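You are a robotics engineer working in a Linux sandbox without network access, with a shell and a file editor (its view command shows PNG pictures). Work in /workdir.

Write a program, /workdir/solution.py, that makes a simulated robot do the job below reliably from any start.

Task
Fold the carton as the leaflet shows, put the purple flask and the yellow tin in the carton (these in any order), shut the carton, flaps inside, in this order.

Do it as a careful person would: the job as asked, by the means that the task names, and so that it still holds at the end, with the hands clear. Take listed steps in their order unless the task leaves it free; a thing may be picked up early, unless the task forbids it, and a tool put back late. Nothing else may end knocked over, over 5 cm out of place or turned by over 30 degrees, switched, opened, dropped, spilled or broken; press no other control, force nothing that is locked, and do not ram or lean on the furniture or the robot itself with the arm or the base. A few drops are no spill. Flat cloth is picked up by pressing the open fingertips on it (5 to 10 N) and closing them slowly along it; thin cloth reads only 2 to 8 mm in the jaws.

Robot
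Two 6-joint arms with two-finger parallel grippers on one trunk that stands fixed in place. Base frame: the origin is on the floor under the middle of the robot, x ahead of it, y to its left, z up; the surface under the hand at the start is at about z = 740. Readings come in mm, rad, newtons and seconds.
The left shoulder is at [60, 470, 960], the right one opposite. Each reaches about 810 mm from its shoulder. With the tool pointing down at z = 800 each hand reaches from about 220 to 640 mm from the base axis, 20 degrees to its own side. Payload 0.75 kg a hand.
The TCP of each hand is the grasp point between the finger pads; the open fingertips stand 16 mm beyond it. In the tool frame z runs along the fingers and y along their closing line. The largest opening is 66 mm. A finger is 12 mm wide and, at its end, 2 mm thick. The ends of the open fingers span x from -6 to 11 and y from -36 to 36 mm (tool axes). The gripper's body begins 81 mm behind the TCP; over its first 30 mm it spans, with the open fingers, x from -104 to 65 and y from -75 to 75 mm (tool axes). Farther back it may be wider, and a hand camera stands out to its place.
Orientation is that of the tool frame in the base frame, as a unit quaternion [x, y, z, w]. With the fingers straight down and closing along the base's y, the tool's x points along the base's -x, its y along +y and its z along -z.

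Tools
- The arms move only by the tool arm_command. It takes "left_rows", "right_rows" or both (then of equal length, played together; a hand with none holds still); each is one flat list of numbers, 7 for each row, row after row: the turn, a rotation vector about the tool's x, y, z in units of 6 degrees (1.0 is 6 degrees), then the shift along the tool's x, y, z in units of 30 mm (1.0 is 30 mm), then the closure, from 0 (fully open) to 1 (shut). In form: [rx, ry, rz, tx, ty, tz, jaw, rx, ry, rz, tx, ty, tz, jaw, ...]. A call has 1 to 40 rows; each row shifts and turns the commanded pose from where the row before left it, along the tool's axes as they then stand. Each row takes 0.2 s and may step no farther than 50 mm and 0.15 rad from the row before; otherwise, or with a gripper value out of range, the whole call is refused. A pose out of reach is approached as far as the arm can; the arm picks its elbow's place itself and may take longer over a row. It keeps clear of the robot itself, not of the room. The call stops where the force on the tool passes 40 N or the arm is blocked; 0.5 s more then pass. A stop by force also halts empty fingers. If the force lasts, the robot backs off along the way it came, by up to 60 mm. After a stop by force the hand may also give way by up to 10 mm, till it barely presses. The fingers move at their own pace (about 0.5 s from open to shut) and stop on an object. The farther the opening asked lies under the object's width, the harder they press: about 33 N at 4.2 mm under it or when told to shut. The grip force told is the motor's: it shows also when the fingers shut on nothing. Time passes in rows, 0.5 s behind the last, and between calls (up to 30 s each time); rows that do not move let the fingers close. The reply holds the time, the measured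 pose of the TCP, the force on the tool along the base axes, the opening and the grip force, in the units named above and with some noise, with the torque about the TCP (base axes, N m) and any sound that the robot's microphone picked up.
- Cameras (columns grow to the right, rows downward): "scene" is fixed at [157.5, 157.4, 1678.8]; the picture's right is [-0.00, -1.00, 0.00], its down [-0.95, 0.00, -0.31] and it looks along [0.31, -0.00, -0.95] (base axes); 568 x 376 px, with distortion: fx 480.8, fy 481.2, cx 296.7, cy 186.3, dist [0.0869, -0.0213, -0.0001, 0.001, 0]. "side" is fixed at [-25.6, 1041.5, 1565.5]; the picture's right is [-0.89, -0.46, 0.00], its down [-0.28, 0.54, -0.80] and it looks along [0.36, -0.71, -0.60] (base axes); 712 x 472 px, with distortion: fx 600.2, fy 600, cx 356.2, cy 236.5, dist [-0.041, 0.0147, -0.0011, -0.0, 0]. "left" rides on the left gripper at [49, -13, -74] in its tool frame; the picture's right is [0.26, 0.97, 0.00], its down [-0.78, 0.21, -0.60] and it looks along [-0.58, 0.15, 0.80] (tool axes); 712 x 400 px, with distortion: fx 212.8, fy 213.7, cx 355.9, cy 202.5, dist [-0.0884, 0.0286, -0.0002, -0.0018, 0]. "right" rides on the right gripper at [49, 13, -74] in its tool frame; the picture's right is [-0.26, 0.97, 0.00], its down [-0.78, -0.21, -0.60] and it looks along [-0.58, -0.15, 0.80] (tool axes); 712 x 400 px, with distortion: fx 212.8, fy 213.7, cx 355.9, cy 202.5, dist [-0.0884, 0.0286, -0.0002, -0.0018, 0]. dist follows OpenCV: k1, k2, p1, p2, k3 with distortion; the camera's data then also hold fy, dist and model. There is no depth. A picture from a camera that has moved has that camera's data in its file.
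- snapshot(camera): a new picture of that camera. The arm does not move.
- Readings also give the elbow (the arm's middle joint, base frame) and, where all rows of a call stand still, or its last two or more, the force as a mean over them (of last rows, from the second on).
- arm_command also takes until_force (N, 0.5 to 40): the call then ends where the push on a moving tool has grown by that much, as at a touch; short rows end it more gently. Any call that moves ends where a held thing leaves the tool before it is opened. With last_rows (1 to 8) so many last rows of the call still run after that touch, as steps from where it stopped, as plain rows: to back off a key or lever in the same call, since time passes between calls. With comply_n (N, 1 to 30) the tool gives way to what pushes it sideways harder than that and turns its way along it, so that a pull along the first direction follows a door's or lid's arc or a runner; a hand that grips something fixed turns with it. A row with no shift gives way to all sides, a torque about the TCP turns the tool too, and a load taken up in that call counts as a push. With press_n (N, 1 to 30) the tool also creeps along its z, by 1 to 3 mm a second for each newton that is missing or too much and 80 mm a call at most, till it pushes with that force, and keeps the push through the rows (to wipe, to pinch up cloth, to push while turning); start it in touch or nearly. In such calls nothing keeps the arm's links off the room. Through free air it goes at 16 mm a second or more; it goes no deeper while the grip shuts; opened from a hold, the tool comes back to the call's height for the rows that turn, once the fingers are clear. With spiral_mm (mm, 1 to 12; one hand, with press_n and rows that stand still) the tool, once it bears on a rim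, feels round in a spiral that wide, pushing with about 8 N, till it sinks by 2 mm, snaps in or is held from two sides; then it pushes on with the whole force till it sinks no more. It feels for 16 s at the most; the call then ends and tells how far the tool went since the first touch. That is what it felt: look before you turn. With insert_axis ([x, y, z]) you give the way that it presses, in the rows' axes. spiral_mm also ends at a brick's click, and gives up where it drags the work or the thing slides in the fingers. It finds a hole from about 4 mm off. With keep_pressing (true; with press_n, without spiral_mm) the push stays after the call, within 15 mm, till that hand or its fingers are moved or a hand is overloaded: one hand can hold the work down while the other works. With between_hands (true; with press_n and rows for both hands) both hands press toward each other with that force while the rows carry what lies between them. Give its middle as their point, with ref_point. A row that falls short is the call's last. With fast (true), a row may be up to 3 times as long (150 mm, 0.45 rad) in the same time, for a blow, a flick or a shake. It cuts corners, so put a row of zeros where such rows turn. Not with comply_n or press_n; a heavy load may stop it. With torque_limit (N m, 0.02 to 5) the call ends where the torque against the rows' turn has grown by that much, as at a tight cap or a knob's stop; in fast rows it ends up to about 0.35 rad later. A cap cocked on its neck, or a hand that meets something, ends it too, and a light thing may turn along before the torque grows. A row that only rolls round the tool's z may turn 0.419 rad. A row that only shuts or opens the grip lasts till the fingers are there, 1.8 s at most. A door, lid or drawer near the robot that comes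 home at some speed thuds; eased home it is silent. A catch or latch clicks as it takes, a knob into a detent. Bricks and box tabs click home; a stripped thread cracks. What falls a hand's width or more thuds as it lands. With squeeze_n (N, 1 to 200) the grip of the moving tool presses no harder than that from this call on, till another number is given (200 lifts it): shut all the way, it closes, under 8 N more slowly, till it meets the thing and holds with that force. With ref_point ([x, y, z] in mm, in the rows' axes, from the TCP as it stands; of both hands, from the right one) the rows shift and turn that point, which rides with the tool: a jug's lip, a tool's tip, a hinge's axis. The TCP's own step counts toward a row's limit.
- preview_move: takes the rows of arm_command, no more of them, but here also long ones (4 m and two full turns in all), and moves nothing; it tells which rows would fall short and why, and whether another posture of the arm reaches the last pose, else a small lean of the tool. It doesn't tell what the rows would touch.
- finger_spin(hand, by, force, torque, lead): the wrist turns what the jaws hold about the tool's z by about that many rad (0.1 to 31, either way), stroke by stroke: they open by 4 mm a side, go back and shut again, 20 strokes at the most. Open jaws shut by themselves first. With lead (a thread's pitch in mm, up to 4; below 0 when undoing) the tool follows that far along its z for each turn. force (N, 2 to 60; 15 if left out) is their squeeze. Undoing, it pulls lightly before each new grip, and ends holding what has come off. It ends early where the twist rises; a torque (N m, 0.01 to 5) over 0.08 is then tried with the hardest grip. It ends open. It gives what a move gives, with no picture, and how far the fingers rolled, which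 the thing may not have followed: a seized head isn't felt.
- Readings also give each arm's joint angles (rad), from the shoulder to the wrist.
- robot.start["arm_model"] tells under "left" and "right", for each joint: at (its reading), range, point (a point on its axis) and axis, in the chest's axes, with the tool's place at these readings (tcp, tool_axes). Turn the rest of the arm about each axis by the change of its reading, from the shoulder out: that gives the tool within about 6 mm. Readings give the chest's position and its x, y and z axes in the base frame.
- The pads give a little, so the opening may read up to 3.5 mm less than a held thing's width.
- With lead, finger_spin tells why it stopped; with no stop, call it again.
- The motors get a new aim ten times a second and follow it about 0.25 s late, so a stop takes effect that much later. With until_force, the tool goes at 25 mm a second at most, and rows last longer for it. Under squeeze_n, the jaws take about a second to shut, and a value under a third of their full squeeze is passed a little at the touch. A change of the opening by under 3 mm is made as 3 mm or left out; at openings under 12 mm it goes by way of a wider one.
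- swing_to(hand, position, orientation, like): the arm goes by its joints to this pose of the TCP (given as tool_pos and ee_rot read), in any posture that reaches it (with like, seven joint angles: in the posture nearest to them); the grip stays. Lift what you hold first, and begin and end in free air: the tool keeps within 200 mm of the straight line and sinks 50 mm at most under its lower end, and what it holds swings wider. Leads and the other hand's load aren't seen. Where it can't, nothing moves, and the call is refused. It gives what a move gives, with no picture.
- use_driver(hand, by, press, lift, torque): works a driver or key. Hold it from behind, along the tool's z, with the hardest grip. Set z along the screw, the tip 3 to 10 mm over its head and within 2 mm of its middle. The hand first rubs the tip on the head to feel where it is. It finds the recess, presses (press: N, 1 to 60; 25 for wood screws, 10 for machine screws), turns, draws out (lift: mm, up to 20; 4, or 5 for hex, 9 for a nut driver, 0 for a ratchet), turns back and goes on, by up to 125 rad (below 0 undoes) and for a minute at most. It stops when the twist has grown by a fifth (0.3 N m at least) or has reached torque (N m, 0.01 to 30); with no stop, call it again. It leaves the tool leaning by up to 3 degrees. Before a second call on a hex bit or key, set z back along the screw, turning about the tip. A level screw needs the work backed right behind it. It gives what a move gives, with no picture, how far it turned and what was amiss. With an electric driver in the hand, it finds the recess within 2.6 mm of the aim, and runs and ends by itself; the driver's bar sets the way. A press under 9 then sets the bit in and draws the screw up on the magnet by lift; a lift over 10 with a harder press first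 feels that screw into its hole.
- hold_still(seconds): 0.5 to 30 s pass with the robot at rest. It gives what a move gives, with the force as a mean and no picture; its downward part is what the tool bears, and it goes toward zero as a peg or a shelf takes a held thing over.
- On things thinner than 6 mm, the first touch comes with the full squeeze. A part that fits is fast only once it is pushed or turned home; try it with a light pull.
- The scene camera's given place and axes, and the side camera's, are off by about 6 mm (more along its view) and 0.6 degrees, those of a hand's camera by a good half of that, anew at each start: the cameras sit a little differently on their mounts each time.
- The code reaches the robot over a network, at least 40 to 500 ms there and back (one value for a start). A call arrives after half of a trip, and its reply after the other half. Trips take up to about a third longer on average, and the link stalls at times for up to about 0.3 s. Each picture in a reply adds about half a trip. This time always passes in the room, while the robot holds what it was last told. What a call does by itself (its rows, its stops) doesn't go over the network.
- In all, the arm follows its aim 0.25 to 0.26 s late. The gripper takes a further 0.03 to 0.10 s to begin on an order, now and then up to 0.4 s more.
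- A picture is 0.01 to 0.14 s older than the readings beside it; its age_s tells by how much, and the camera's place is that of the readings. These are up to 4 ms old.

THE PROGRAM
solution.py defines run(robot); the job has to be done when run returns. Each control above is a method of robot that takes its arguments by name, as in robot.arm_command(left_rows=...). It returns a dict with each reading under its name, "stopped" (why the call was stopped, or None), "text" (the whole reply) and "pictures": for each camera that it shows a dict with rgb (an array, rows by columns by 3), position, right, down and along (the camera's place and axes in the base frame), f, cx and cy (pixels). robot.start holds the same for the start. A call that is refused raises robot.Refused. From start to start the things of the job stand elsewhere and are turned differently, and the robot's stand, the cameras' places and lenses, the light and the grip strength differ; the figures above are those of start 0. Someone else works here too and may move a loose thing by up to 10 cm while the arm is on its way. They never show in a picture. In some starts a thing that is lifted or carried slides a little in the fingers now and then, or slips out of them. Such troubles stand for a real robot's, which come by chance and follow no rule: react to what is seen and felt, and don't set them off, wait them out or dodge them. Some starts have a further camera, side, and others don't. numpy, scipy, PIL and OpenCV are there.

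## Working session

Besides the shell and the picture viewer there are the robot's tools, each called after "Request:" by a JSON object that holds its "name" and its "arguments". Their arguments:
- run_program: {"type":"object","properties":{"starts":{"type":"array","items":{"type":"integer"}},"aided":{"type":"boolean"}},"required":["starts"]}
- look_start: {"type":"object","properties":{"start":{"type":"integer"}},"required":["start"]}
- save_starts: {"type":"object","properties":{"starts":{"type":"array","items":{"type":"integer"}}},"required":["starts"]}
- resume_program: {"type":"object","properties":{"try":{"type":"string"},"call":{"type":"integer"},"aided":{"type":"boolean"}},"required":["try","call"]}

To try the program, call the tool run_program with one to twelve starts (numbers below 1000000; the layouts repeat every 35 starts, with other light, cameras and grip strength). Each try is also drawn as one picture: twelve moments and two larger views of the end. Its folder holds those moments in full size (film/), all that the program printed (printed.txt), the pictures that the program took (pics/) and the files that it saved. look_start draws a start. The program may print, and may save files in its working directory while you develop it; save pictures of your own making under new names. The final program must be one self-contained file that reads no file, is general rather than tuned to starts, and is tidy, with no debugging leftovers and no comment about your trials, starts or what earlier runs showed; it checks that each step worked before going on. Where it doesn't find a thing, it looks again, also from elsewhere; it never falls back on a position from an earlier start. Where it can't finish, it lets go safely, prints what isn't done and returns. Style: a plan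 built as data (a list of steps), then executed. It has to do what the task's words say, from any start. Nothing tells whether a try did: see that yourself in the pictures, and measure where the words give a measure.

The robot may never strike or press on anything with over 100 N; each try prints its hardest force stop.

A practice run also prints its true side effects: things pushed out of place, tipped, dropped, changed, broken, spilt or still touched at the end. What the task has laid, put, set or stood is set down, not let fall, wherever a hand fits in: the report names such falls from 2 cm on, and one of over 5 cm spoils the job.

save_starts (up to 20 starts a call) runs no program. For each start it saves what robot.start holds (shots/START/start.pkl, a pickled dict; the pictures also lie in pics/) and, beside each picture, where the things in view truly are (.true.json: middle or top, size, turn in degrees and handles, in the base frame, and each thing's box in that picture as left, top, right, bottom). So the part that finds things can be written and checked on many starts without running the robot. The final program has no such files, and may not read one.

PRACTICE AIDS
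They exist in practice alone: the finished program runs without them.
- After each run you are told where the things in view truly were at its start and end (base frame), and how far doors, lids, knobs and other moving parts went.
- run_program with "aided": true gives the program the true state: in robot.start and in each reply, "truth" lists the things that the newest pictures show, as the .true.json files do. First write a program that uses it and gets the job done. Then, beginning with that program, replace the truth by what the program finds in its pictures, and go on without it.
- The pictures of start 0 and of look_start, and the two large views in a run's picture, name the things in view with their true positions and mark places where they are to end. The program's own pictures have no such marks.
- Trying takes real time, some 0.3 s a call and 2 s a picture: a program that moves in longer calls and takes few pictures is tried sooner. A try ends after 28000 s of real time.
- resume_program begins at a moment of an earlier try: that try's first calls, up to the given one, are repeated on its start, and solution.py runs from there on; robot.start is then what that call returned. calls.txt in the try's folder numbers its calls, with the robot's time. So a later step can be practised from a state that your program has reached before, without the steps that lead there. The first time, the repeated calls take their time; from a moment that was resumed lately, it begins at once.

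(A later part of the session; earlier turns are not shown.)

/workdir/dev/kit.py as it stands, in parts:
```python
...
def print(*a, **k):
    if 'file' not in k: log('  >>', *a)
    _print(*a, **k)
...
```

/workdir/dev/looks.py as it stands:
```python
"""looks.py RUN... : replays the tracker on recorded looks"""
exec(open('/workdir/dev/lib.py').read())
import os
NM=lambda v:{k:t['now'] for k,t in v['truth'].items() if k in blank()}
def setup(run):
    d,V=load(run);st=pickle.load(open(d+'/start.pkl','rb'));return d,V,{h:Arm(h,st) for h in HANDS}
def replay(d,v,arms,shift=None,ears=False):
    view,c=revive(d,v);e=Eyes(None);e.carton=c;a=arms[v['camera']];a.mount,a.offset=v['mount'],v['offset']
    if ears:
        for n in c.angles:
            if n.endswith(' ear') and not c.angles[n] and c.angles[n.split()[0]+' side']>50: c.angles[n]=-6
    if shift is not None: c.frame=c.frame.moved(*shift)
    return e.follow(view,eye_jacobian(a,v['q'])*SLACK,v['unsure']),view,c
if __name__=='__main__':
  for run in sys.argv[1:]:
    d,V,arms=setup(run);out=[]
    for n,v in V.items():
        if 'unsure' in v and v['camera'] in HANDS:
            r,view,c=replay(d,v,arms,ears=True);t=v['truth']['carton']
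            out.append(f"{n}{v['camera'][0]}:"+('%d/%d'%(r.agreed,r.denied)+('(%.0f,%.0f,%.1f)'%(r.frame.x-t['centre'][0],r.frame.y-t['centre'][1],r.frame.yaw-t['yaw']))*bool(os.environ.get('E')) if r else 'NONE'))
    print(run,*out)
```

```bash
cd /workdir; sed -n 1,300p src/7_job.py
```

```text
# ---------------------------------------------------------------- the job

# Where the carton may lie for some steps: how near to the robot, the areas that must be free (X from and to, Y from and
# to), and where wrists pass (the arm's side, 0 for the nearer one; X; Y; most and least distance from its shoulder).
Station = namedtuple('Station', 'nearest areas wrists')
Wrist = namedtuple('Wrist', 'side x y most least', defaults=(0,))
LID_AREAS = [(-70, 85, 0, 283), (-70, 110, 119, 245)]
FOR_FAR_SIDE = Station(295, LID_AREAS + [(-70, 122, -160, 120), (120, 150, -45, 45)], [(0, 109, 25, 555)])
FOR_EARS = Station(358, LID_AREAS + [(-70, 122, -160, 120), (-135, -70, -40, 40)],
                   [(0, 6, 25, 555), (1, 98, 172, 572), (-1, 98, -172, 572), (1, 0, 138, 555), (-1, 0, -138, 555)])
FOR_FRONT = Station(278, LID_AREAS + [(-70, 85, -175, 0), (-45, 45, -215, -175)],
                    [(-1, 0, 2, 565), (-1, 0, -234, 565, 345), (1, 0, 66, 555)])
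FOR_LID = Station(353, LID_AREAS + [(-70, 85, -80, 0), (-120, 135, 175, 215), (-45, 45, 283, 400)],
                  [(1, 96, 195, 555), (1, 30, 88, 570), (1, 130, 153, 566), (-1, 0, -4, 555)])

SIDES = {'far': 1, 'near': -1}
BACK = Crease('back', 74 * Y, Y, 38)
GRIP = np.array([2.5, 0, 8])
WIDTH = {'yellow tin': 53, 'purple flask': 42}
BERTH = {'yellow tin': (-27, 27), 'purple flask': (30, -2)}

# Poses for calibration, by the left arm: the fingertips' place from the blank's middle, the lean, the camera's side.
POSES = [((0, 60, 140), X, 15, -X), ((-30, 90, 80), -Y, 35, -X), ((40, 40, 70), Y, 20, -X), ((60, 0, 90), X - Y, 30, Y - X),
         ((10, -40, 70), -Y, 38, Y), ((50, 70, 80), X, 20, Y), ((-30, 20, 110), -X, 10, Y), ((-10, 110, 90), X, 0, -X),
         ((-30, 60, 90), X, 0, -Y), ((50, 10, 70), X, 25, -Y), ((0, 100, 70), -Y, 18, -Y)]


def on_lid(back, slope, reach, inward=0.0):
    """A point by the lid, that far from its crease, when the back wall and the lid make these angles with the table."""
    along, across = BACK.axes(slope)
    return BACK.point + Z * HALF + BACK.width * BACK.axes(back)[0] + reach * along + inward * across


def on_flap(back, slope, flap, reach, inward=0.0):
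    along, across = BACK.axes(slope + flap)
    return on_lid(back, slope, 138) + reach * along + inward * across


class Job(Hands):
    """The steps. Each takes the work as it finds it, and raises Trouble unless it sees that it has done its part."""

    def survey(self):
        self.rig.anchor()
        self.find(self.eyes.carton, self.eyes.tin, self.eyes.flask)

    def calibrate(self):
        """Learns from pictures of the blank where the hands and the cameras really are."""
        eyes, sightings = self.eyes, []

        def from_above():
            view = eyes.fixed_view('scene')
            return fit(view, eyes.carton, self.frame, np.zeros((6, 6)), np.array([20, 20, 3]), steps=(1, 1, .5, .5)).frame

        before = from_above()
        for arm in self.rig.arms:
            mirror = np.array([1, arm.side, 1])
            for place, toward, tilt, camera in POSES:
                R, P = attitude(toward * mirror, tilt, camera * mirror), self.frame(0, 50, 0) + place * mirror
                P[0] = np.clip(P[0], 290, 440)
                while arm.stretch(P, R) > 560:
                    P += [-2, arm.side * 4, 0]
                if arm.posture(P - R @ TIP, R) is not None:
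                    arm.swing(P, R)
                    arm.wait(2)
                    sightings.append(eyes.sight(arm))
            self.park(arm)
            expect(sum(1 for s in sightings if s and s.arm is arm) > 4, f'the {arm.name} camera sees too little of the blank')
        expect(max(before.off(from_above())) < 2, 'the blank has been moved')
        eyes.carton.frame = calibrate(self.rig.arms, [s for s in sightings if s], self.frame)
        for camera, twist in eyes.twists.items():
            twist += fit(eyes.fixed_view(camera), eyes.carton, self.frame, np.diag([8] * 3 + [.012] * 3), np.zeros(3),
                         steps=(2, 2, 1, 1, .5)).twist

    def site(self, station, now):
        """The best place for the carton at a station, or the present one if that will do."""
        room = self.eyes.room
        cost = np.maximum(station.nearest - room.x, 0.0)
        for side, dx, dy, most, least in (Wrist(*wrist) for wrist in station.wrists):
            own = side or np.where(room.y > 0, 1, -1)
            x, y = self.left.chain.point[1, :2]
            distance = np.hypot(room.x + dx - x, room.y + (dy if side else own * dy) - own * y)
            cost += abs(distance - np.clip(distance, least, most))
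        own = Map((-152, 156), (-400, 404), room.pitch)
        stencil = own.cover(station.areas, Frame(0, 0)).astype(np.float32) * room.pitch ** 2 / 200
        cost += cv2.filter2D(1.0 - self.eyes.free, -1, stencil, borderType=cv2.BORDER_REPLICATE)
        ease = cv2.GaussianBlur(cost, (0, 0), 1.6) + .02 * room.x + .004 * np.hypot(room.x - now.x, room.y - now.y)
        best = np.unravel_index(ease.argmin(), room.size)
        if abs(now.yaw) < 3 and sample(cost, room.cells(now.origin[None]))[0] < cost[best] + 4:
            return now
        return Frame(float(room.x[best]), float(room.y[best]))

    def work_zone(self, stations):
        """The room that the carton and the fingers will take up at these stations and between them."""
        room, carton, frame = self.eyes.room, self.eyes.carton, self.frame
        zone = np.zeros(room.size, bool)
        for station in stations:
            target = self.site(station, frame)
            zone |= room.cover(station.areas, target)
            for share in np.linspace(0, 1, 8):
                zone |= carton.draw(room.cells(frame.toward(target, share)(carton.shape()[:2])), room.size) > 0
            frame = target
        return zone

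    def make_room(self, *stations):
        """Sets the tin and the flask aside where they are in the way."""
        eyes = self.eyes
        for _ in range(4):
            eyes.chart(self.find(eyes.carton, eyes.tin, eyes.flask))
            zone = self.work_zone(stations)
            clear = eyes.room.clearance(zone)
            gaps = {item: sample(clear, eyes.room.cells(item.frame(item.shape()[0]))).min() for item in (eyes.tin, eyes.flask)}
            item = min(gaps, key=gaps.get)
            if gaps[item] > 6:
                return
            self.set_aside(item, zone)
        raise Trouble(f'the {item.name} stays in the way')

    def set_aside(self, item, zone):
        """Carries a thing to the nearest free spot from which the same hand can later take it to the carton."""
        room, other = self.eyes.room, self.eyes.flask if item is self.eyes.tin else self.eyes.tin
        taken = other.draw(room.cells(other.frame(other.shape()[:2])), room.size)
        clear = np.minimum(room.clearance(zone | ~self.eyes.free), room.clearance(taken > 0) - 20)
        if item is self.eyes.flask:
            clear = cv2.erode(clear, np.ones((1, 70 // room.pitch)))
        spots = {}
        for arm in self.rig.arms:
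            stretch = arm.stretch(room.points(), attitude(-arm.side * Y, 24, arm.side * Y))
            cost = np.maximum(WIDTH[item.name] / 2 + 18 - clear, 0) + np.maximum(stretch - 560, 0) + np.maximum(300 - room.x, 0)
            cost += .02 * np.hypot(room.x - item.frame.x, room.y - item.frame.y)
            spots[arm] = room.points(13).reshape(-1, 3)[cost.argmin()], 3 * cost.min()
        arm, tilt = self.pick_up(item, spots, 48)
        passed = np.linspace(item.frame.origin, spots[arm][0]) - other.frame.origin
        height = 10 if np.linalg.norm(passed, axis=1).min() > 120 else 34
        self.carry(arm, tilt, item, [arm.wish() + height * Z, spots[arm][0] + height * Z, spots[arm][0]])

    def grasps(self, item, targets, steepest):
        """The ways (arm, heading, tilt) to take a thing and to set it down at that arm's target, the easiest first."""
        other, found = self.eyes.flask if item is self.eyes.tin else self.eyes.tin, []
        P, rim = item.frame(0, 0, 13), other.frame(other.shape()[1])
        skews = [(turn, 0) for turn in range(0, 360, 15)] if item is self.eyes.tin else [
            (end + skew, abs(skew)) for end in (0, 180) for skew in (0, -11, 11, -22, 22, -32, 32)]
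        for arm, (target, cost) in targets.items():
            for turn, skew in skews:
                way = rot(Z, item.frame.yaw + turn) @ Y
                for tilt in range(12, steepest + 1, 6):
                    R, there = attitude(way, tilt, -way), attitude(-arm.side * Y, tilt, arm.side * Y)
                    low = [P + 40 * R[:, 1], P - 40 * R[:, 1]] + [P - 105 * way] * (tilt > 30)
                    crowded = min(np.linalg.norm((rim - point)[:, :2], axis=1).min() for point in low) < 18
                    if max(arm.stretch(P, R), np.max(arm.stretch(target, there))) < 572:
                        found.append((cost + tilt + 1.5 * skew + 60 * crowded + 8 * arm.side * way[1], arm, way, tilt))
        return (grasp for _, *grasp in sorted(found, key=lambda grasp: grasp[0]) if self.approach(item, *grasp))

    def approach(self, item, arm, way, tilt):
        """The poses by which a hand comes to a thing, or None unless it reaches them all and can lift the thing."""
        R, P = attitude(way, tilt, -way), item.frame(0, 0, 13)
        poses = [(P + 117 * Z - 50 * way, R), (P - 75 * R[:, 2], R), (P - 40 * R[:, 2], R), (P, R)]
        if all(arm.posture(point - R @ GRIP, R) is not None for point, _ in poses + [(P + 36 * Z, R)]):
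            return poses

    def pick_up(self, item, targets, steepest):
        """Takes hold of a thing after a look from close by; gives the arm and the hand's tilt."""
        for _ in range(3):
            arm, way, tilt = next(self.grasps(item, targets, steepest), (None,) * 3)
            expect(arm, f'the {item.name} is out of reach')
            poses, planned = self.approach(item, arm, way, tilt), item.frame
            arm.swing(*poses[0], GRIP)
            arm.to(*poses[1])
            arm.wait(2)
            expect(self.eyes.spot(self.eyes.hand_view(arm), item, planned, 110), f'the {item.name} has gone')
            turn = wrapped(item.frame.yaw - planned.yaw) * (item is self.eyes.flask)
            poses = self.approach(item, arm, rot(Z, turn) @ way, tilt)
            if poses and planned.off(item.frame)[0] < 20 and abs(turn) < 15:
                break
            self.park(arm)
        else:
            raise Trouble(f'the {item.name} keeps moving')
        arm.to(*poses[2])
        arm.to(*poses[3], step=8)
        arm.wait(1)
        arm.to(gap=WIDTH[item.name], rows=4)
        arm.clench = 0
        arm.wait(3)
        self.rig.play()
        expect(abs(arm.opening - WIDTH[item.name] + 1) < 5, f'the {item.name} is not in the fingers')
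        return arm, tilt

    def carry(self, arm, tilt, item, path):
        """Takes the held thing along a path, turning it along the carton on the second leg, and sets it down."""
        start = arm.wish()
        try:
            arm.to(path[0], step=8)
            arm.to(path[1], attitude(-arm.side * Y, tilt, arm.side * Y))
            for P in path[2:-1]:
                arm.to(P)
            arm.to(path[-1] + 6 * Z, step=10)
            arm.to(path[-1], force=-2 * Z, step=3)
            self.rig.play(carrying=True)
            expect(arm.opening > WIDTH[item.name] - 6, f'the {item.name} has slipped out')
        except Trouble:
            self.rig.anchor()
            if arm.opening > WIDTH[item.name] - 6:
                self.rise(arm, 13 + 46)
                arm.to(start + 46 * Z)
                arm.to(start, step=8)
                self.rig.play(carrying=True)
            raise
        arm.clench = OPENING
        arm.to(gap=WIDTH[item.name] + 9, rows=3)
        arm.wait(2)
        self.rise(arm, 70)
        self.park(arm)

    def slide(self, station):
        """Slides and turns the carton to a station, under the fingertips of both hands."""
        walled = self.angles['front'] > 45
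        for _ in range(7):
            goal, spots = self.site(station, self.frame), {}
            if goal is self.frame:
                return
            for arm, y in ((self.left, 200), (self.right, 20 if walled else -135)):
                spots[arm] = np.clip(360 - (self.frame(0, y, 0) + goal(0, y, 0))[0] / 2, -55, 55) * (not walled), y
                self.hold(arm, spots[arm], tilt=26 if walled else 34, gap=12, press=10)
            start = before = self.frame
            shift, turn = start.off(goal)
            for share in np.linspace(0, 1, int(shift / 6 + turn / 2) + 3)[1:]:
                after = start.toward(goal, share)
                for arm, spot in spots.items():
                    arm.to(after(*spot, THICK), force=2.5 * unit(after(*spot, 0) - before(*spot, 0)) - 10 * Z)
                self.rig.align()
                before = after
            for arm in spots:
                arm.wait(2)
                self.rise(arm, 120)
            self.eyes.carton.frame = goal
            self.find(self.eyes.carton)
        raise Trouble('the carton does not slide to its place')

    def shortfall(self, outcome):
        """Looks at the creases that a step has to bend, and names those that rest short of their angle."""
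        angles = self.inspect(*outcome)
        return ', '.join(f'the {name} rests at {angle:.0f} degrees'
                         for (name, least), angle in zip(outcome.least.items(), angles) if angle < least)

    def fold_side(self, where):
        s, arm = SIDES[where], self.nearer(self.frame.origin)
        c, camera = Crease(where + ' side', np.array([81.5 * s, 25 * arm.side, 0]), s * X, 38), -arm.side * Y
        self.park(arm)
        self.hold(self.other(arm), (-20 * s, -25 * arm.side))
        self.lift_edge(arm, c, camera)
        self.overbend(arm, c, self.open_hand(c, camera), 143)
        self.angles.update({f'{where} {end} ear': -6 for end in ('front', 'back')})
        self.park(arm)

    def fold_ears(self, end):
        arm, names = self.left if end == 'back' else self.right, [f'{where} {end} ear' for where in SIDES]
        self.park(arm)
        self.hold(self.other(arm), (0, -5 * arm.side), tilt=40, gap=54)
        for name, s in zip(names, SIDES.values()):
            if self.angles[name] < 75:
                self.turn_ear(arm, s, 153 + 6 * (self.angles[name] > 45))
                self.angles[name] = 87
        self.park(arm)

    def curl_front(self):
        """Bends the inner wall and the strip that will be the front wall's top."""
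        arm, c = self.right, Crease('top', -112 * Y, -Y, 42, 3.2)
        self.park(self.left)
        self.lift_edge(arm, c, -X, (45,) * 4)
        hand = self.shut_hand(arm, c, -X)
        self.hold(self.left, (0, -78), gap=30)
        self.overbend(arm, c, hand, 120)
        self.park(arm, self.left)

    def astride(self, tilt, gap, way=-1):
        """The right hand's pose for the front wall, with the outer finger or the inner one as its point."""
        R = self.frame.R @ attitude(Y, tilt, -X)
        return R, fingertip(R, way * self.frame.R[:, 1], gap), gap

    def close_front(self):
        """Raises the front wall with one finger while the other rolls the inner wall over the ears."""
        arm, wall, hand = self.right, Crease('front', -74 * Y, -Y, 38), self.astride
        self.hold(self.left, (0, 40), gap=18)
        arm.swing(self.frame(0, -175, 110), *hand(40, OPENING))
        arm.to(self.frame(0, -165, 45))
        arm.wait(2)
        self.eyes.look(arm)
        f, self.rig.clicks = self.frame, 0
        arm.to(f(0, -130, 10), *hand(40, OPENING))
        arm.to(f(0, -120, 1), step=4)
        arm.to(f(0, -107, 1), force=f.R @ [0, 2, 0], step=4)
        for angle in range(20, 93, 8):
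            depth = np.interp(angle, [20, 46], [12, 0])
            P = wall.outside(angle, np.interp(angle, [20, 46], [38, 26])) + depth * np.array([0, sin(44), -cos(44)])
            arm.to(f(P), *hand(np.interp(angle, [40, 92], [40, 58]), OPENING), force=f.R @ wall.axes(angle)[1] * angle / 15, step=5)
        arm.to(f(0, -75.4, 28), *hand(58, 44), rows=3)
        self.rig.play(squeeze_n=14)
        expect(arm.lag()[2] < 8, 'the finger has caught on the front wall')
        for height, tilt, gap, push, down in ((28, 44, 37, 5, 2), (28, 26, 31, 3, 7), (27, 10, 29, 3, 9), (21, 0, 29, 3, 9),
```

```bash
cd /workdir; sed -n 300,560p src/7_job.py; cat src/8_plan.py
```

```text
        for height, tilt, gap, push, down in ((28, 44, 37, 5, 2), (28, 26, 31, 3, 7), (27, 10, 29, 3, 9), (21, 0, 29, 3, 9),
                                              (13, -3, 29, 4, 7), (11, -3, 22, 4, 7), (9, -3, 17, 4, 5), (6, -3, 17, 3, 3)):
            arm.to(f(0, -75.4 + min(tilt, 0) * .5, height), *hand(tilt, gap), force=f.R @ [0, push, -down], rows=4)
            self.rig.play(squeeze_n=200)
        self.seat_tabs()

    def seat_tabs(self):
        """Squeezes the inner wall's foot outward with a fingertip till the tabs drop, and lets the wall go."""
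        arm, f = self.right, self.frame
        for tilt in (-9, -13, -6):
            for gap in (17, 14, 11, 8, 11, 14):
                arm.clench = gap
                arm.to(f(0, -65.7, 6), *self.astride(tilt, max(gap, 12), 1), force=f.R @ [0, -2, -3], rows=2)
                arm.wait(4)
                self.rig.play()
            if self.rig.clicks >= 2:
                break
        arm.clench = OPENING
        for gap in (20, 30):
            arm.to(f(0, -79.5, 7), *self.astride(-6, gap), force=[0, 0, 0], rows=3)
        arm.to(f(0, -85, 14))
        arm.to(f(0, -90, 70))
        self.angles.update(front=89, top=82, inner=96)
        self.park(arm, self.left)

    def press_front(self):
        """Presses on the front wall's top with both fingertips of the right hand."""
        arm, y = self.right, -69
        arm.swing(self.frame(0, y, 100), self.frame.R @ attitude(Y, 10, -Y), TIP, 60)
        arm.wait(2)
        self.eyes.look(arm)
        arm.to(self.frame(0, y, 48))
        arm.to(self.frame(0, y, 42), step=3)
        for force in (5, 10):
            arm.to(force=-force * Z)
            arm.wait(3)
        self.park(arm)
        self.rig.play()

    def lock_front(self):
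        """Presses the tabs home into their slots; unless they have clicked, they are seated once more."""
        self.press_front()
        if self.rig.clicks < 2:
            self.hold(self.left, (0, 40), gap=18)
            self.right.swing(self.frame(0, -81, 100), *self.astride(-3, 34))
            self.right.wait(2)
            self.eyes.look(self.right)
            self.right.to(self.frame(0, -81, 6), step=10)
            self.right.to(self.frame(0, -77, 6), *self.astride(-3, 20), rows=4)
            self.seat_tabs()
            self.press_front()
        expect(self.rig.clicks >= 2, 'the tabs have not clicked home')

    def fold_wing(self, where):
        s, arm = SIDES[where], self.left
        c = Crease(where + ' wing', np.array([77 * s, 195, 0]), s * X, 29.5)
        self.park(arm)
        self.hold(self.right, (0, 130), gap=44)
        self.lift_edge(arm, c, -Y, (4, 30, 30) * 2)
        self.overbend(arm, c, self.open_hand(c, -Y), 159)
        self.park(arm)

    def fold_flap(self):
        arm, c = self.left, Crease('flap', 250 * Y, Y, 30, 5)
        self.hold(self.right, (0, 130), gap=30)
        self.lift_edge(arm, c, -X)
        self.overbend(arm, c, self.shut_hand(arm, c, -X), 88)
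        self.park(arm)

    def loosen_back(self):
        """Pulls the lid up by its flap, so that it stays off the table for a finger to get under it."""
        arm, flap = self.left, self.angles['flap']

        def pose(back, slope, reach=25):
            return self.frame(on_flap(back, slope, flap, reach)), self.frame.R @ attitude(-Y, 90 - flap - slope, -X)

        self.hold(self.right, (0, 0), gap=50)
        slope = self.angles['back'] + self.angles['lid']
        arm.swing(*pose(slope, slope, 110), [2.5, 0, 0], 26)
        arm.to(*pose(slope, slope, 65))
        arm.wait(2)
        self.eyes.look(arm)
        arm.to(*pose(slope, slope), step=10)
        arm.to(gap=0)
        arm.wait(4)
        self.rig.play()
        for slope in np.arange(slope + 4, 61, 4):
            arm.to(*pose(.8 * slope, slope), force=self.frame.R @ BACK.axes(slope)[0] * np.interp(slope, [0, 20], [2, 5]), step=10)
        self.rig.pause(3)
        for slope in range(56, 27, -4):
            arm.to(*pose(.95 * slope, slope), force=[0, 0, 0], step=10)
        arm.wait(2)
        self.rig.play()
        arm.to(gap=36)
        arm.wait(3)
        self.rig.play()
        arm.to(*pose(.95 * slope, slope, 75))
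        self.angles['back'] = 19
        self.park(arm)

    def stowed(self, item):
        """Tells whether a thing lies on the carton's floor, clear of where the lid's flap and wings go."""
        x, y, _ = self.frame.local(item.frame(item.shape()[0])).T
        return abs(x).max() < 71 and -61 < y.min() and y.max() < 68

    def stow(self, name):
        """Carries a thing over the far wall and sets it on the carton's floor."""
        item = self.eyes.tin if name == 'yellow tin' else self.eyes.flask

        def paths(shift=0):
            x, y = BERTH[name] + shift * Y[:2]
            return {arm: (self.frame([(130, 65 * arm.side, 46), (x, y, 46), (x, y, THICK)]) + 13 * Z, 0) for arm in self.rig.arms}

        self.eyes.chart(self.find(self.eyes.carton, item))
        if not self.stowed(item):
            if not any(self.grasps(item, paths(), 24)):
                self.set_aside(item, self.work_zone([FOR_LID]))
                self.find(item)
            self.eyes.look(self.hover((0, 0)))
            self.park(*self.rig.arms)
            arm, tilt = self.pick_up(item, paths(), 24)
            cap_to_front = np.sign(arm.pose(arm.aim)[1][:, 2] @ item.frame.R[:, 1]) * arm.side * (item is self.eyes.flask)
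            self.carry(arm, tilt, item, [arm.wish() + 36 * Z, *paths(8 * cap_to_front)[arm][0]])
        arm = self.hover((0, 0))
        seen = self.eyes.spot(self.eyes.look(arm), item, self.frame, 70)
        self.park(arm)
        expect(seen and self.stowed(item), f'the {name} does not lie on the floor of the carton')

    def raise_lid(self):
        """The right hand holds a side wall, leaning out of the flap's way, while the left one pushes the lid over."""
        left, right = self.rig.arms
        s = SIDES['near' if self.frame(-168, -110, 0)[0] > TRUNK + 8 else 'far']

        def pinch(back, lean=7):
            R = self.frame.R @ rot(Y, s * lean) @ attitude(Y, 46, -Y)
            return self.frame(80.5 * s, -20, 22) - back * R[:, 2], R

        right.swing(*pinch(130), TIP, 24)
        right.to(*pinch(55))
        right.wait(2)
        self.eyes.look(right, 'back')
        right.to(*pinch(0), step=8)
        right.wait(2)
        self.rig.play()
        right.to(gap=0)
        right.wait(4)
        right.to(force=-6 * Z)
        left.swing(self.frame(0, 320, 140), self.frame.R @ attitude(-Y, 46, -X), TIP, 0)
        f = self.frame
        left.to(f(0, 305, 70))
        left.to(f(0, 285, 20))
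        self.rig.play()
        for slope in range(14, 147, 6):
            lag = max(67 - slope, 0)
            left.to(f(on_lid(min(.85 * slope, 90), slope, 138 - 18 * cos(lag), -HALF - 2 - 18 * sin(lag))), step=14)
        self.rig.pause(4)
        right.to(*pinch(0, 0), force=[0, 0, 0], rows=5)
        right.wait(1)
        self.rig.play()
        right.to(gap=24)
        right.wait(3)
        self.rig.play()
        right.to(*pinch(70), step=12)
        right.to(f(60 * s, -160, 70))
        self.rig.align()
        self.angles.update(back=90, lid=56)

    def tuck_flap(self):
        """One finger of the right hand holds the lid down, the other pushes the flap in; the left hand backs the carton."""
        left, right = self.rig.arms
        first = np.clip(90 + self.angles['lid'], 161, 165)

        def straddle(slope, ahead, depth, over=0):
            """The outer fingertip is that far ahead of the flap's crease and that far below the lid."""
            gap = min(math.hypot(ahead + 38, depth), 64)
            R = self.frame.R @ attitude(Y, math.degrees(math.asin(depth / gap)) + slope - 180, -X)
            P = self.frame(on_lid(90, slope, 138 + ahead, depth - HALF)) + over * Z
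            return P, R, fingertip(R, -self.frame.R[:, 1], gap), gap

        def push(slope, ahead, depth, force, down=1):
            right.to(*straddle(slope, ahead, depth), force=self.frame.R @ [0, force, -down], step=4)
            left.to(force=self.frame.R @ [0, -force / 2, 0])
            self.rig.align()

        left.swing(self.frame(on_lid(90, 146, 118, -HALF - 2)), self.frame.R @ attitude(-Y, 46, -X), TIP, 0)
        for slope, reach in ((151, 110), (155, 90), (158, 64)):
            left.to(self.frame(on_lid(90, slope, reach, -HALF - 2)), force=-2 * Z, step=6)
        self.angles.update(back=90, lid=first - 93)
        right.swing(self.frame(0, -120, 120), self.frame.R @ attitude(Y, 30, -X), TIP, 64)
        right.wait(2)
        self.eyes.look(right, 'back')
        f = self.frame
        right.to(*straddle(first, 31, 22, 40))
        right.to(*straddle(first, 31, 22), force=-Z, step=6)
        right.wait(2)
        self.rig.align()
        left.to(force=[0, 0, 0])
        for y, z in ((50, 85), (95, 70), (88, 32)):
            left.to(f(0, y, z))
        left.to(f(0, 75.4, 32), step=3)
        left.wait(2)
        self.rig.play()
        for ahead, depth, force in ((18, 23, 0), (12, 26, 1), (6, 28, 2), (-1, 27, 3), (-5, 21, 4)):
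            push(first, ahead, depth, force)
        right.wait(3)
        self.rig.play()
        expect(right.lag() @ f.R[:, 1] > -8, 'the flap does not bend in')
        push(170.5, -5, 20, 4)
        right.wait(2)
        self.rig.play()
        expect(right.lag()[2] < 7, 'the flap has caught on the front wall')
        for pose in ((176, -4, 16, 4, 3), (177, 2, 5, 0, 5), (178, 8, 0, 0, 7), (180, 8, -4, 0, 10)):
            push(*pose)
        self.rig.pause(3)
        left.to(f(0, 100, 40))
        self.angles.update(back=88, lid=92, flap=88)
        self.park(left, right)

    def shut(self):
        if self.angles['lid'] < 58:
            self.raise_lid()
        self.tuck_flap()
        self.rig.pause(4)

    def let_go(self):
        """Frees both hands, wherever they are, and takes them away."""
        self.rig.anchor()
        for arm in self.rig.arms:
            arm.clench = OPENING
            arm.to(gap=min(arm.opening + 10, OPENING), rows=4)
        self.rig.play(squeeze_n=200)
        self.rig.align()
        for arm in self.rig.arms:
            self.rise(arm, 120)
        self.park(*self.rig.arms)
        self.rig.play()

    def regain(self, step):
        """After trouble: frees the hands, finds the carton anew and tells whether the step is done all the same."""
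        self.let_go()
        undone = step.states and self.eyes.tell_apart(step.states) is not step.states[-1]
        self.find(self.eyes.carton)
        return step.outcome and not undone and not self.shortfall(step.outcome)


# ---------------------------------------------------------------- the plan

# The carton is slid to a step's station before its action, and the outcome is looked at after it.
# States are the sets of angles to which the carton may spring if the action is broken off; the last is the wanted one.
Step = namedtuple('Step', 'name action arguments station outcome states', defaults=((), None, None, ()))

# The least angles at which creases must rest, and from where they are seen: over a spot, the camera on a side.
Outcome = namedtuple('Outcome', 'least spot camera', defaults=(None,))

PLAN = [
    Step('find the blank, the tin and the flask', Job.survey),
    Step('calibrate the hands and cameras', Job.calibrate),
    Step('make room for folding', Job.make_room, (FOR_FAR_SIDE, FOR_EARS, FOR_FRONT, FOR_LID)),
    Step('fold up the far side', Job.fold_side, ('far',), FOR_FAR_SIDE, Outcome({'far side': 75}, (0, 0))),
    Step('fold up the near side', Job.fold_side, ('near',), FOR_EARS, Outcome({'near side': 75}, (0, 0))),
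    Step('turn in the back ears', Job.fold_ears, ('back',), FOR_EARS,
         Outcome({'far back ear': 75, 'near back ear': 75}, (0, 71))),
    Step('turn in the front ears', Job.fold_ears, ('front',), FOR_EARS,
         Outcome({'far front ear': 75, 'near front ear': 75}, (0, -71))),
    Step('bend the inner wall', Job.curl_front, (), FOR_FRONT, Outcome({'top': 45}, (0, -110), -X)),
    Step('raise the front wall and roll it over the ears', Job.close_front, (), None, Outcome({'front': 78}, (0, -60), -X)),
    Step('lock the tabs', Job.lock_front),
    Step('make room for the lid', Job.make_room, (FOR_LID,)),
    Step("fold the lid's far wing", Job.fold_wing, ('far',), FOR_LID, Outcome({'far wing': 86}, (0, 190))),
    Step("fold the lid's near wing", Job.fold_wing, ('near',), FOR_LID, Outcome({'near wing': 86}, (0, 190))),
    Step("fold the lid's flap", Job.fold_flap, (), FOR_LID, Outcome({'flap': 38}, (0, 230), -X)),
    Step('loosen the back crease', Job.loosen_back, (), FOR_LID, Outcome({'back': 12}, (0, 120), -X)),
    Step('put the yellow tin in the carton', Job.stow, ('yellow tin',)),
    Step('put the purple flask in the carton', Job.stow, ('purple flask',)),
    Step('shut the carton, flaps inside', Job.shut, (), None,
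         Outcome({'lid': 85, 'flap': 55, 'far wing': 40, 'near wing': 40}, (0, -20)),
         ({'back': 19, 'lid': 0, 'flap': 52}, {'back': 52, 'lid': 44, 'flap': 70}, {'back': 88, 'lid': 86})),
]
TRIES = 5


def attempt(job, step):
    """Does a step and checks it; after trouble it tries again, with the carton a little farther from the trunk."""
    for tried in range(TRIES):
        try:
            job.eyes.confirmed = tried > 0
            if not (tried and job.regain(step)):
                if step.station:
                    job.slide(step.station._replace(nearest=step.station.nearest + 5 * tried))
                step.action(job, *step.arguments)
                shortfall = step.outcome and job.shortfall(step.outcome)
                expect(not shortfall, shortfall)
            job.rig.play()
            return True
        except (Trouble, job.rig.robot.Refused, ValueError, cv2.error) as trouble:
            print(f'Trouble with "{step.name}": {trouble}')
    return False


def run(robot):
    job = Job(robot)
    for done, step in enumerate(PLAN):
        if not attempt(job, step):
            attempt(job, Step('let go', Job.let_go))
            print('Not done:', '; '.join(step.name for step in PLAN[done:]))
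            return
    print('The carton is folded, filled and shut.')
```

```bash
cd /workdir; ls runs/101_start79 runs/101_start79/pics | head -80; cat dev/lg.sh; awk '/STEP 15/,0' runs/101_start79/log.txt | cut -c1-220 | head -70
```

```text
runs/101_start79:
calls.txt
film
film.png
log.txt
pics
printed.txt
solution.py
start.pkl
state0.pkl
state1.pkl
state10.pkl
state11.pkl
state12.pkl
state13.pkl
state14.pkl
state15.pkl
state2.pkl
state3.pkl
state4.pkl
state5.pkl
state6.pkl
state7.pkl
state8.pkl
state9.pkl
views.pkl

runs/101_start79/pics:
000_left.json
000_left.png
000_right.json
000_right.png
000_scene.json
000_scene.png
000_side.json
000_side.png
005_scene.json
005_scene.png
006_scene.json
006_scene.png
008_left.json
008_left.png
011_left.json
011_left.png
013_left.json
013_left.png
016_left.json
016_left.png
018_left.json
018_left.png
021_left.json
021_left.png
023_left.json
023_left.png
026_left.json
026_left.png
028_left.json
028_left.png
031_left.json
031_left.png
033_left.json
033_left.png
036_right.json
036_right.png
038_right.json
038_right.png
041_right.json
041_right.png
043_right.json
043_right.png
046_right.json
046_right.png
048_right.json
048_right.png
051_right.json
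051_right.png
053_right.json
053_right.png
056_right.json
056_right.png
#!/bin/bash
# lg.sh RUNDIR STEP [sed range]
awk "/STEP $2 /{p=1;next} /STEP /{p=0} p" /workdir/runs/$1*/log.txt | grep -v "spot\|wing [0-9]" | sed 's/pflask=[^ ]* //; s/ytin=[^ ]* //; s/ tw(.*//; s/o0.0\/0 //; s/ [fn]*[fb]ear=[0-9]*//g; s/ (the readings.*//; s/ [0-9]*s  */ /' | cut -c1-160 | sed -n "${3:-p}"
332 1023s STEP 15 put the yellow tin in the carton
333 1023s   look scene (368.8 -31.9 1.5) err(-5.2 -5.9 -0.5) 599/2 tw(0.0 0.0 0.0)
333 1023s   spot scene carton (368.8 -31.9 1.5) err(-5.2 -5.9 -0.5)
333 1023s   spot scene yellow tin (632.5 86.5 0.0) err(-5.5 -0.5 0.0)
334 1028s   l(236 142 75) e(-0 -2 2) F(5 -3 -4) o65.9/66   
335 1028s   spot left yellow tin (636.0 85.5 0.0) err(-2.0 -1.5 0.0)
336 1033s   l(270 108 14) e(-0 -2 1) F(3 -2 -2) o50.0/0   
337 1036s   l(194 155 14) e(1 0 1) F(-1 0 -2) o50.0/0  ytin=564,132,753,-159,0 
339 1044s   spot scene yellow tin (538.0 -182.0 0.0) err(-26.0 -314.0 0.0)
340 1048s   r(0 1 134) e(0 1 -1) F(-3 -4 4) o65.9/66   
341 1048s   look right (370.0 -27.0 1.7) err(-4.0 -1.0 -0.3) 146/3 tw(0.1 -0.8 0.7)
342 1056s   r(162 -175 88) e(-1 0 2) F(-3 -1 3) o65.9/66   
343 1056s   spot right yellow tin NOT SEEN
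343 1056s   >> Trouble with "put the yellow tin in the carton": the yellow tin has gone
346 1059s   r(163 -174 88) e(0 0 1) F(0 0 -0) o65.9/66   
348 1063s   look scene (368.8 -31.8 1.5) err(-5.2 -5.8 -0.5) 596/2 tw(0.0 0.0 0.0)
348 1063s   spot scene carton (368.8 -31.8 1.5) err(-5.2 -5.8 -0.5)
349 1063s   look scene (368.6 -31.8 1.4) err(-5.4 -5.8 -0.6) 602/2 tw(0.0 0.0 0.0)
349 1063s   spot scene carton (368.6 -31.8 1.4) err(-5.4 -5.8 -0.6)
349 1063s   spot scene yellow tin (538.0 -182.0 0.0) err(-26.0 -314.0 0.0)
350 1068s   r(1 2 138) e(1 2 3) F(2 2 -4) o65.9/66   
351 1068s   look right (370.6 -26.9 1.8) err(-3.4 -0.9 -0.2) 158/1 tw(-0.1 -0.4 0.8)
352 1076s   r(164 -173 88) e(2 2 2) F(1 -0 -3) o65.9/66   
353 1076s   spot right yellow tin NOT SEEN
353 1076s   >> Trouble with "put the yellow tin in the carton": the yellow tin has gone
356 1080s   r(164 -173 88) e(0 0 1) F(0 0 -1) o65.9/66   
358 1084s   look scene (368.8 -31.8 1.5) err(-5.2 -5.8 -0.5) 601/2 tw(0.0 0.0 0.0)
358 1084s   spot scene carton (368.8 -31.8 1.5) err(-5.2 -5.8 -0.5)
359 1084s   look scene (368.8 -31.9 1.5) err(-5.2 -5.9 -0.5) 599/2 tw(0.0 0.0 0.0)
359 1084s   spot scene carton (368.8 -31.9 1.5) err(-5.2 -5.9 -0.5)
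359 1084s   spot scene yellow tin (538.0 -182.0 0.0) err(-26.0 -314.0 0.0)
360 1089s   r(0 1 134) e(0 1 -1) F(-2 -3 3) o65.9/66   
361 1089s   look right (371.0 -26.7 1.9) err(-3.0 -0.7 -0.1) 154/3 tw(0.1 -0.3 1.2)
362 1097s   r(161 -175 86) e(0 1 -0) F(-1 -1 1) o65.9/66   
363 1097s   spot right yellow tin NOT SEEN
363 1097s   >> Trouble with "put the yellow tin in the carton": the yellow tin has gone
366 1100s   r(162 -174 86) e(0 0 1) F(1 0 -1) o65.9/66   
368 1104s   look scene (368.8 -31.9 1.5) err(-5.2 -5.9 -0.5) 597/2 tw(0.0 0.0 0.0)
368 1104s   spot scene carton (368.8 -31.9 1.5) err(-5.2 -5.9 -0.5)
369 1104s   look scene (368.8 -31.8 1.5) err(-5.2 -5.8 -0.5) 598/2 tw(0.0 0.0 0.0)
369 1104s   spot scene carton (368.8 -31.8 1.5) err(-5.2 -5.8 -0.5)
369 1104s   spot scene yellow tin (538.0 -182.0 0.0) err(-26.0 -314.0 0.0)
370 1109s   r(1 3 136) e(1 3 1) F(1 1 -4) o65.9/66   
371 1109s   look right (370.7 -27.1 1.8) err(-3.3 -1.1 -0.2) 155/1 tw(-0.1 -0.4 0.9)
372 1117s   r(162 -175 87) e(0 0 1) F(-1 -0 0) o65.9/66   
373 1117s   spot right yellow tin NOT SEEN
373 1117s   >> Trouble with "put the yellow tin in the carton": the yellow tin has gone
376 1121s   r(163 -174 87) e(0 0 1) F(-0 -0 -0) o65.9/66   
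378 1125s   look scene (368.8 -31.8 1.5) err(-5.2 -5.8 -0.5) 597/2 tw(0.0 0.0 0.0)
378 1125s   spot scene carton (368.8 -31.8 1.5) err(-5.2 -5.8 -0.5)
379 1125s   look scene (368.7 -31.8 1.5) err(-5.3 -5.8 -0.5) 599/2 tw(0.0 0.0 0.0)
379 1125s   spot scene carton (368.7 -31.8 1.5) err(-5.3 -5.8 -0.5)
379 1125s   spot scene yellow tin (538.0 -182.0 0.0) err(-26.0 -314.0 0.0)
380 1130s   r(-2 1 138) e(-2 1 3) F(1 0 -2) o65.9/66   
381 1130s   look right (370.6 -26.8 1.8) err(-3.4 -0.8 -0.2) 151/1 tw(-0.1 -0.7 0.4)
382 1138s   r(162 -175 86) e(0 1 -0) F(-1 -1 1) o65.9/66   
383 1138s   spot right yellow tin NOT SEEN
383 1138s   >> Trouble with "put the yellow tin in the carton": the yellow tin has gone
383 1138s   >> FAILED 15 put the yellow tin in the carton
385 1142s   >> END carton=374,-26,741,2,0 pflask=539,-164,753,0,0 ytin=564,132,753,-159,0 nwing=95 nbear=89 nfear=90 inner=96 back=20 top=83 front=89 flap=54 nside=88 fwing=101 fbear=90 fside=88 ffear=90
```

```bash
cd /workdir; dev/lg.sh 101_start71 16 | cut -c1-220 | head -90; ls dev; cat dev/v.py
```

```text
334 look scene (368.8 -27.8 2.0) err(1.8 4.2 1.0) 399/0
335 r(-3 6 139) e(-3 6 4) F(3 0 -5) o66.0/66   
336 look right (370.1 -25.7 2.2) err(3.1 6.3 1.2) 151/1
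337 l(179 321 84) e(-0 -2 -0) F(-1 1 1) o66.0/66   
339 l(183 296 13) e(3 -2 -0) F(-3 2 2) o41.4/0  
340 l(33 4 28) e(3 -2 12) F(1 -2 -8) o41.1/0  carton=268,-40,741,-8,0 back=17 lid=-2 
342 r(0 4 134) e(0 4 -1) F(-0 -2 -0) o66.0/66  carton=266,-39,741,-7,0 fside=91 top=81 
343 look right (370.1 -25.7 2.2) err(104.1 13.3 9.2) None
343 >> Trouble with "put the purple flask in the carton": the right camera does not show the carton
346 r(1 5 134) e(-0 1 0) F(0 0 -0) o66.0/66   
348 look scene (268.4 -37.9 -5.9) err(2.4 1.1 1.1) 259/0
349 look scene (268.1 -37.7 -5.8) err(2.1 1.3 1.2) 252/0
350 r(0 3 137) e(0 3 2) F(1 1 -4) o66.0/66   
351 look right (269.2 -35.4 -5.8) err(3.2 3.6 1.2) 134/4
352 l(117 41 86) e(-0 -2 -0) F(-1 2 1) o66.0/66   
354 l(128 28 14) e(2 -3 1) F(-2 3 1)  
354 >> Trouble with "put the purple flask in the carton": the purple flask is not in the fingers
357 l(129 27 16) e(0 -0 2) F(1 -1 -2) o9.9/10   
359 look scene (268.1 -37.8 -5.7) err(2.1 1.2 1.3) 261/0
360 look scene (267.7 -37.6 -5.9) err(1.7 1.4 1.1) 253/0
361 r(-2 -1 136) e(-2 -1 1) F(1 -0 1) o66.0/66   
362 look right (268.8 -36.5 -5.9) err(2.8 2.5 1.1) 173/0
364 r(156 -67 87) e(-0 0 1) F(0 -0 -1) o66.0/66   
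366 r(153 -49 14) e(-0 2 1) F(-0 -1 0) o41.1/0   
367 r(34 16 41) e(4 10 26) F(3 7 -26) o41.1/0  
369 r(1 3 136) e(1 3 1) F(-0 -1 -2) o65.7/66  
370 look right (269.7 -34.9 -5.8) err(3.7 4.1 1.2) 140/2
S
b.sh
cam.py
edgelook.py
fing.py
fit0.py
fit1.py
hist.py
items.py
jumps.py
kin.py
kit.py
lay.py
lg.sh
lib.py
looks.py
mock.py
model.py
off.py
old
pert.py
prises.py
sheet.py
sub.py
tucklook.py
v.py
"""v.py RUN:n[c|r|f] ... : overlays (c classes, r raw, f refitted with silhouette points)"""
import sys;ARGS=sys.argv[1:];sys.argv=sys.argv[:1];exec(open('/workdir/dev/looks.py').read())
ims=[]
for a in ARGS:
    if ':' in a: run,a=a.split(':');d,V,arms=setup(run)
    v=V[int(a.rstrip('crf'))];view,c=revive(d,v,True)
    if a.endswith('f'):
        view,c=revive(d,v);A=arms[v['camera']];A.mount,A.offset=v['mount'],v['offset']
        for n in c.angles:
            if n.endswith(' ear') and not c.angles[n] and c.angles[n.split()[0]+' side']>50: c.angles[n]=-6
        r=fit(view,c,c.frame,eye_jacobian(A,v['q'])*SLACK,np.array([5,5,2]),{n:3 for n,x in c.angles.items() if x and n not in v['unsure']},v['unsure'],(3,2,1,1,.5))
        print(a,r.agreed,r.denied,{k:(round(x),round(NM(v).get(k,999))) for k,x in r.angles.items() if x});im=overlay(view,c,r.frame,r.angles,r.twist)
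    else: im=cv2.imread(v['file']) if a.endswith('r') else overlay(view,c,c.frame,im=classes(view) if a.endswith('c') else None)
    ims.append(label(im,run+' '+a))
sheet(ims,'/workdir/tmp/s.png',2,712)
```

```bash
cd /workdir; cat dev/looks.py | head -60; python3 dev/v.py 101_start79:339r 339c 343r 343c; python3 -c "
import cv2
a=cv2.imread('/workdir/runs/101_start79/pics/339_scene.png');print(a.shape);cv2.imwrite('/workdir/tmp/t.png',cv2.resize(a,None,fx=2,fy=2,interpolation=cv2.INTER_CUBIC))"
```

```text
"""looks.py RUN... : replays the tracker on recorded looks"""
exec(open('/workdir/dev/lib.py').read())
import os
NM=lambda v:{k:t['now'] for k,t in v['truth'].items() if k in blank()}
def setup(run):
    d,V=load(run);st=pickle.load(open(d+'/start.pkl','rb'));return d,V,{h:Arm(h,st) for h in HANDS}
def replay(d,v,arms,shift=None,ears=False):
    view,c=revive(d,v);e=Eyes(None);e.carton=c;a=arms[v['camera']];a.mount,a.offset=v['mount'],v['offset']
    if ears:
        for n in c.angles:
            if n.endswith(' ear') and not c.angles[n] and c.angles[n.split()[0]+' side']>50: c.angles[n]=-6
    if shift is not None: c.frame=c.frame.moved(*shift)
    return e.follow(view,eye_jacobian(a,v['q'])*SLACK,v['unsure']),view,c
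if __name__=='__main__':
  for run in sys.argv[1:]:
    d,V,arms=setup(run);out=[]
    for n,v in V.items():
        if 'unsure' in v and v['camera'] in HANDS:
            r,view,c=replay(d,v,arms,ears=True);t=v['truth']['carton']
            out.append(f"{n}{v['camera'][0]}:"+('%d/%d'%(r.agreed,r.denied)+('(%.0f,%.0f,%.1f)'%(r.frame.x-t['centre'][0],r.frame.y-t['centre'][1],r.frame.yaw-t['yaw']))*bool(os.environ.get('E')) if r else 'NONE'))
    print(run,*out)[ WARN:0@0.010] global loadsave.cpp:275 findDecoder imread_('/workdir/runs/101_start79/pics/339_scene.png'): can't open/read file: check file path/integrity
Traceback (most recent call last):
  File "<string>", line 3, in <module>
    a=cv2.imread('/workdir/runs/101_start79/pics/339_scene.png');print(a.shape);cv2.imwrite('/workdir/tmp/t.png',cv2.resize(a,None,fx=2,fy=2,interpolation=cv2.INTER_CUBIC))
                                                                       ^^^^^^^
AttributeError: 'NoneType' object has no attribute 'shape'
```

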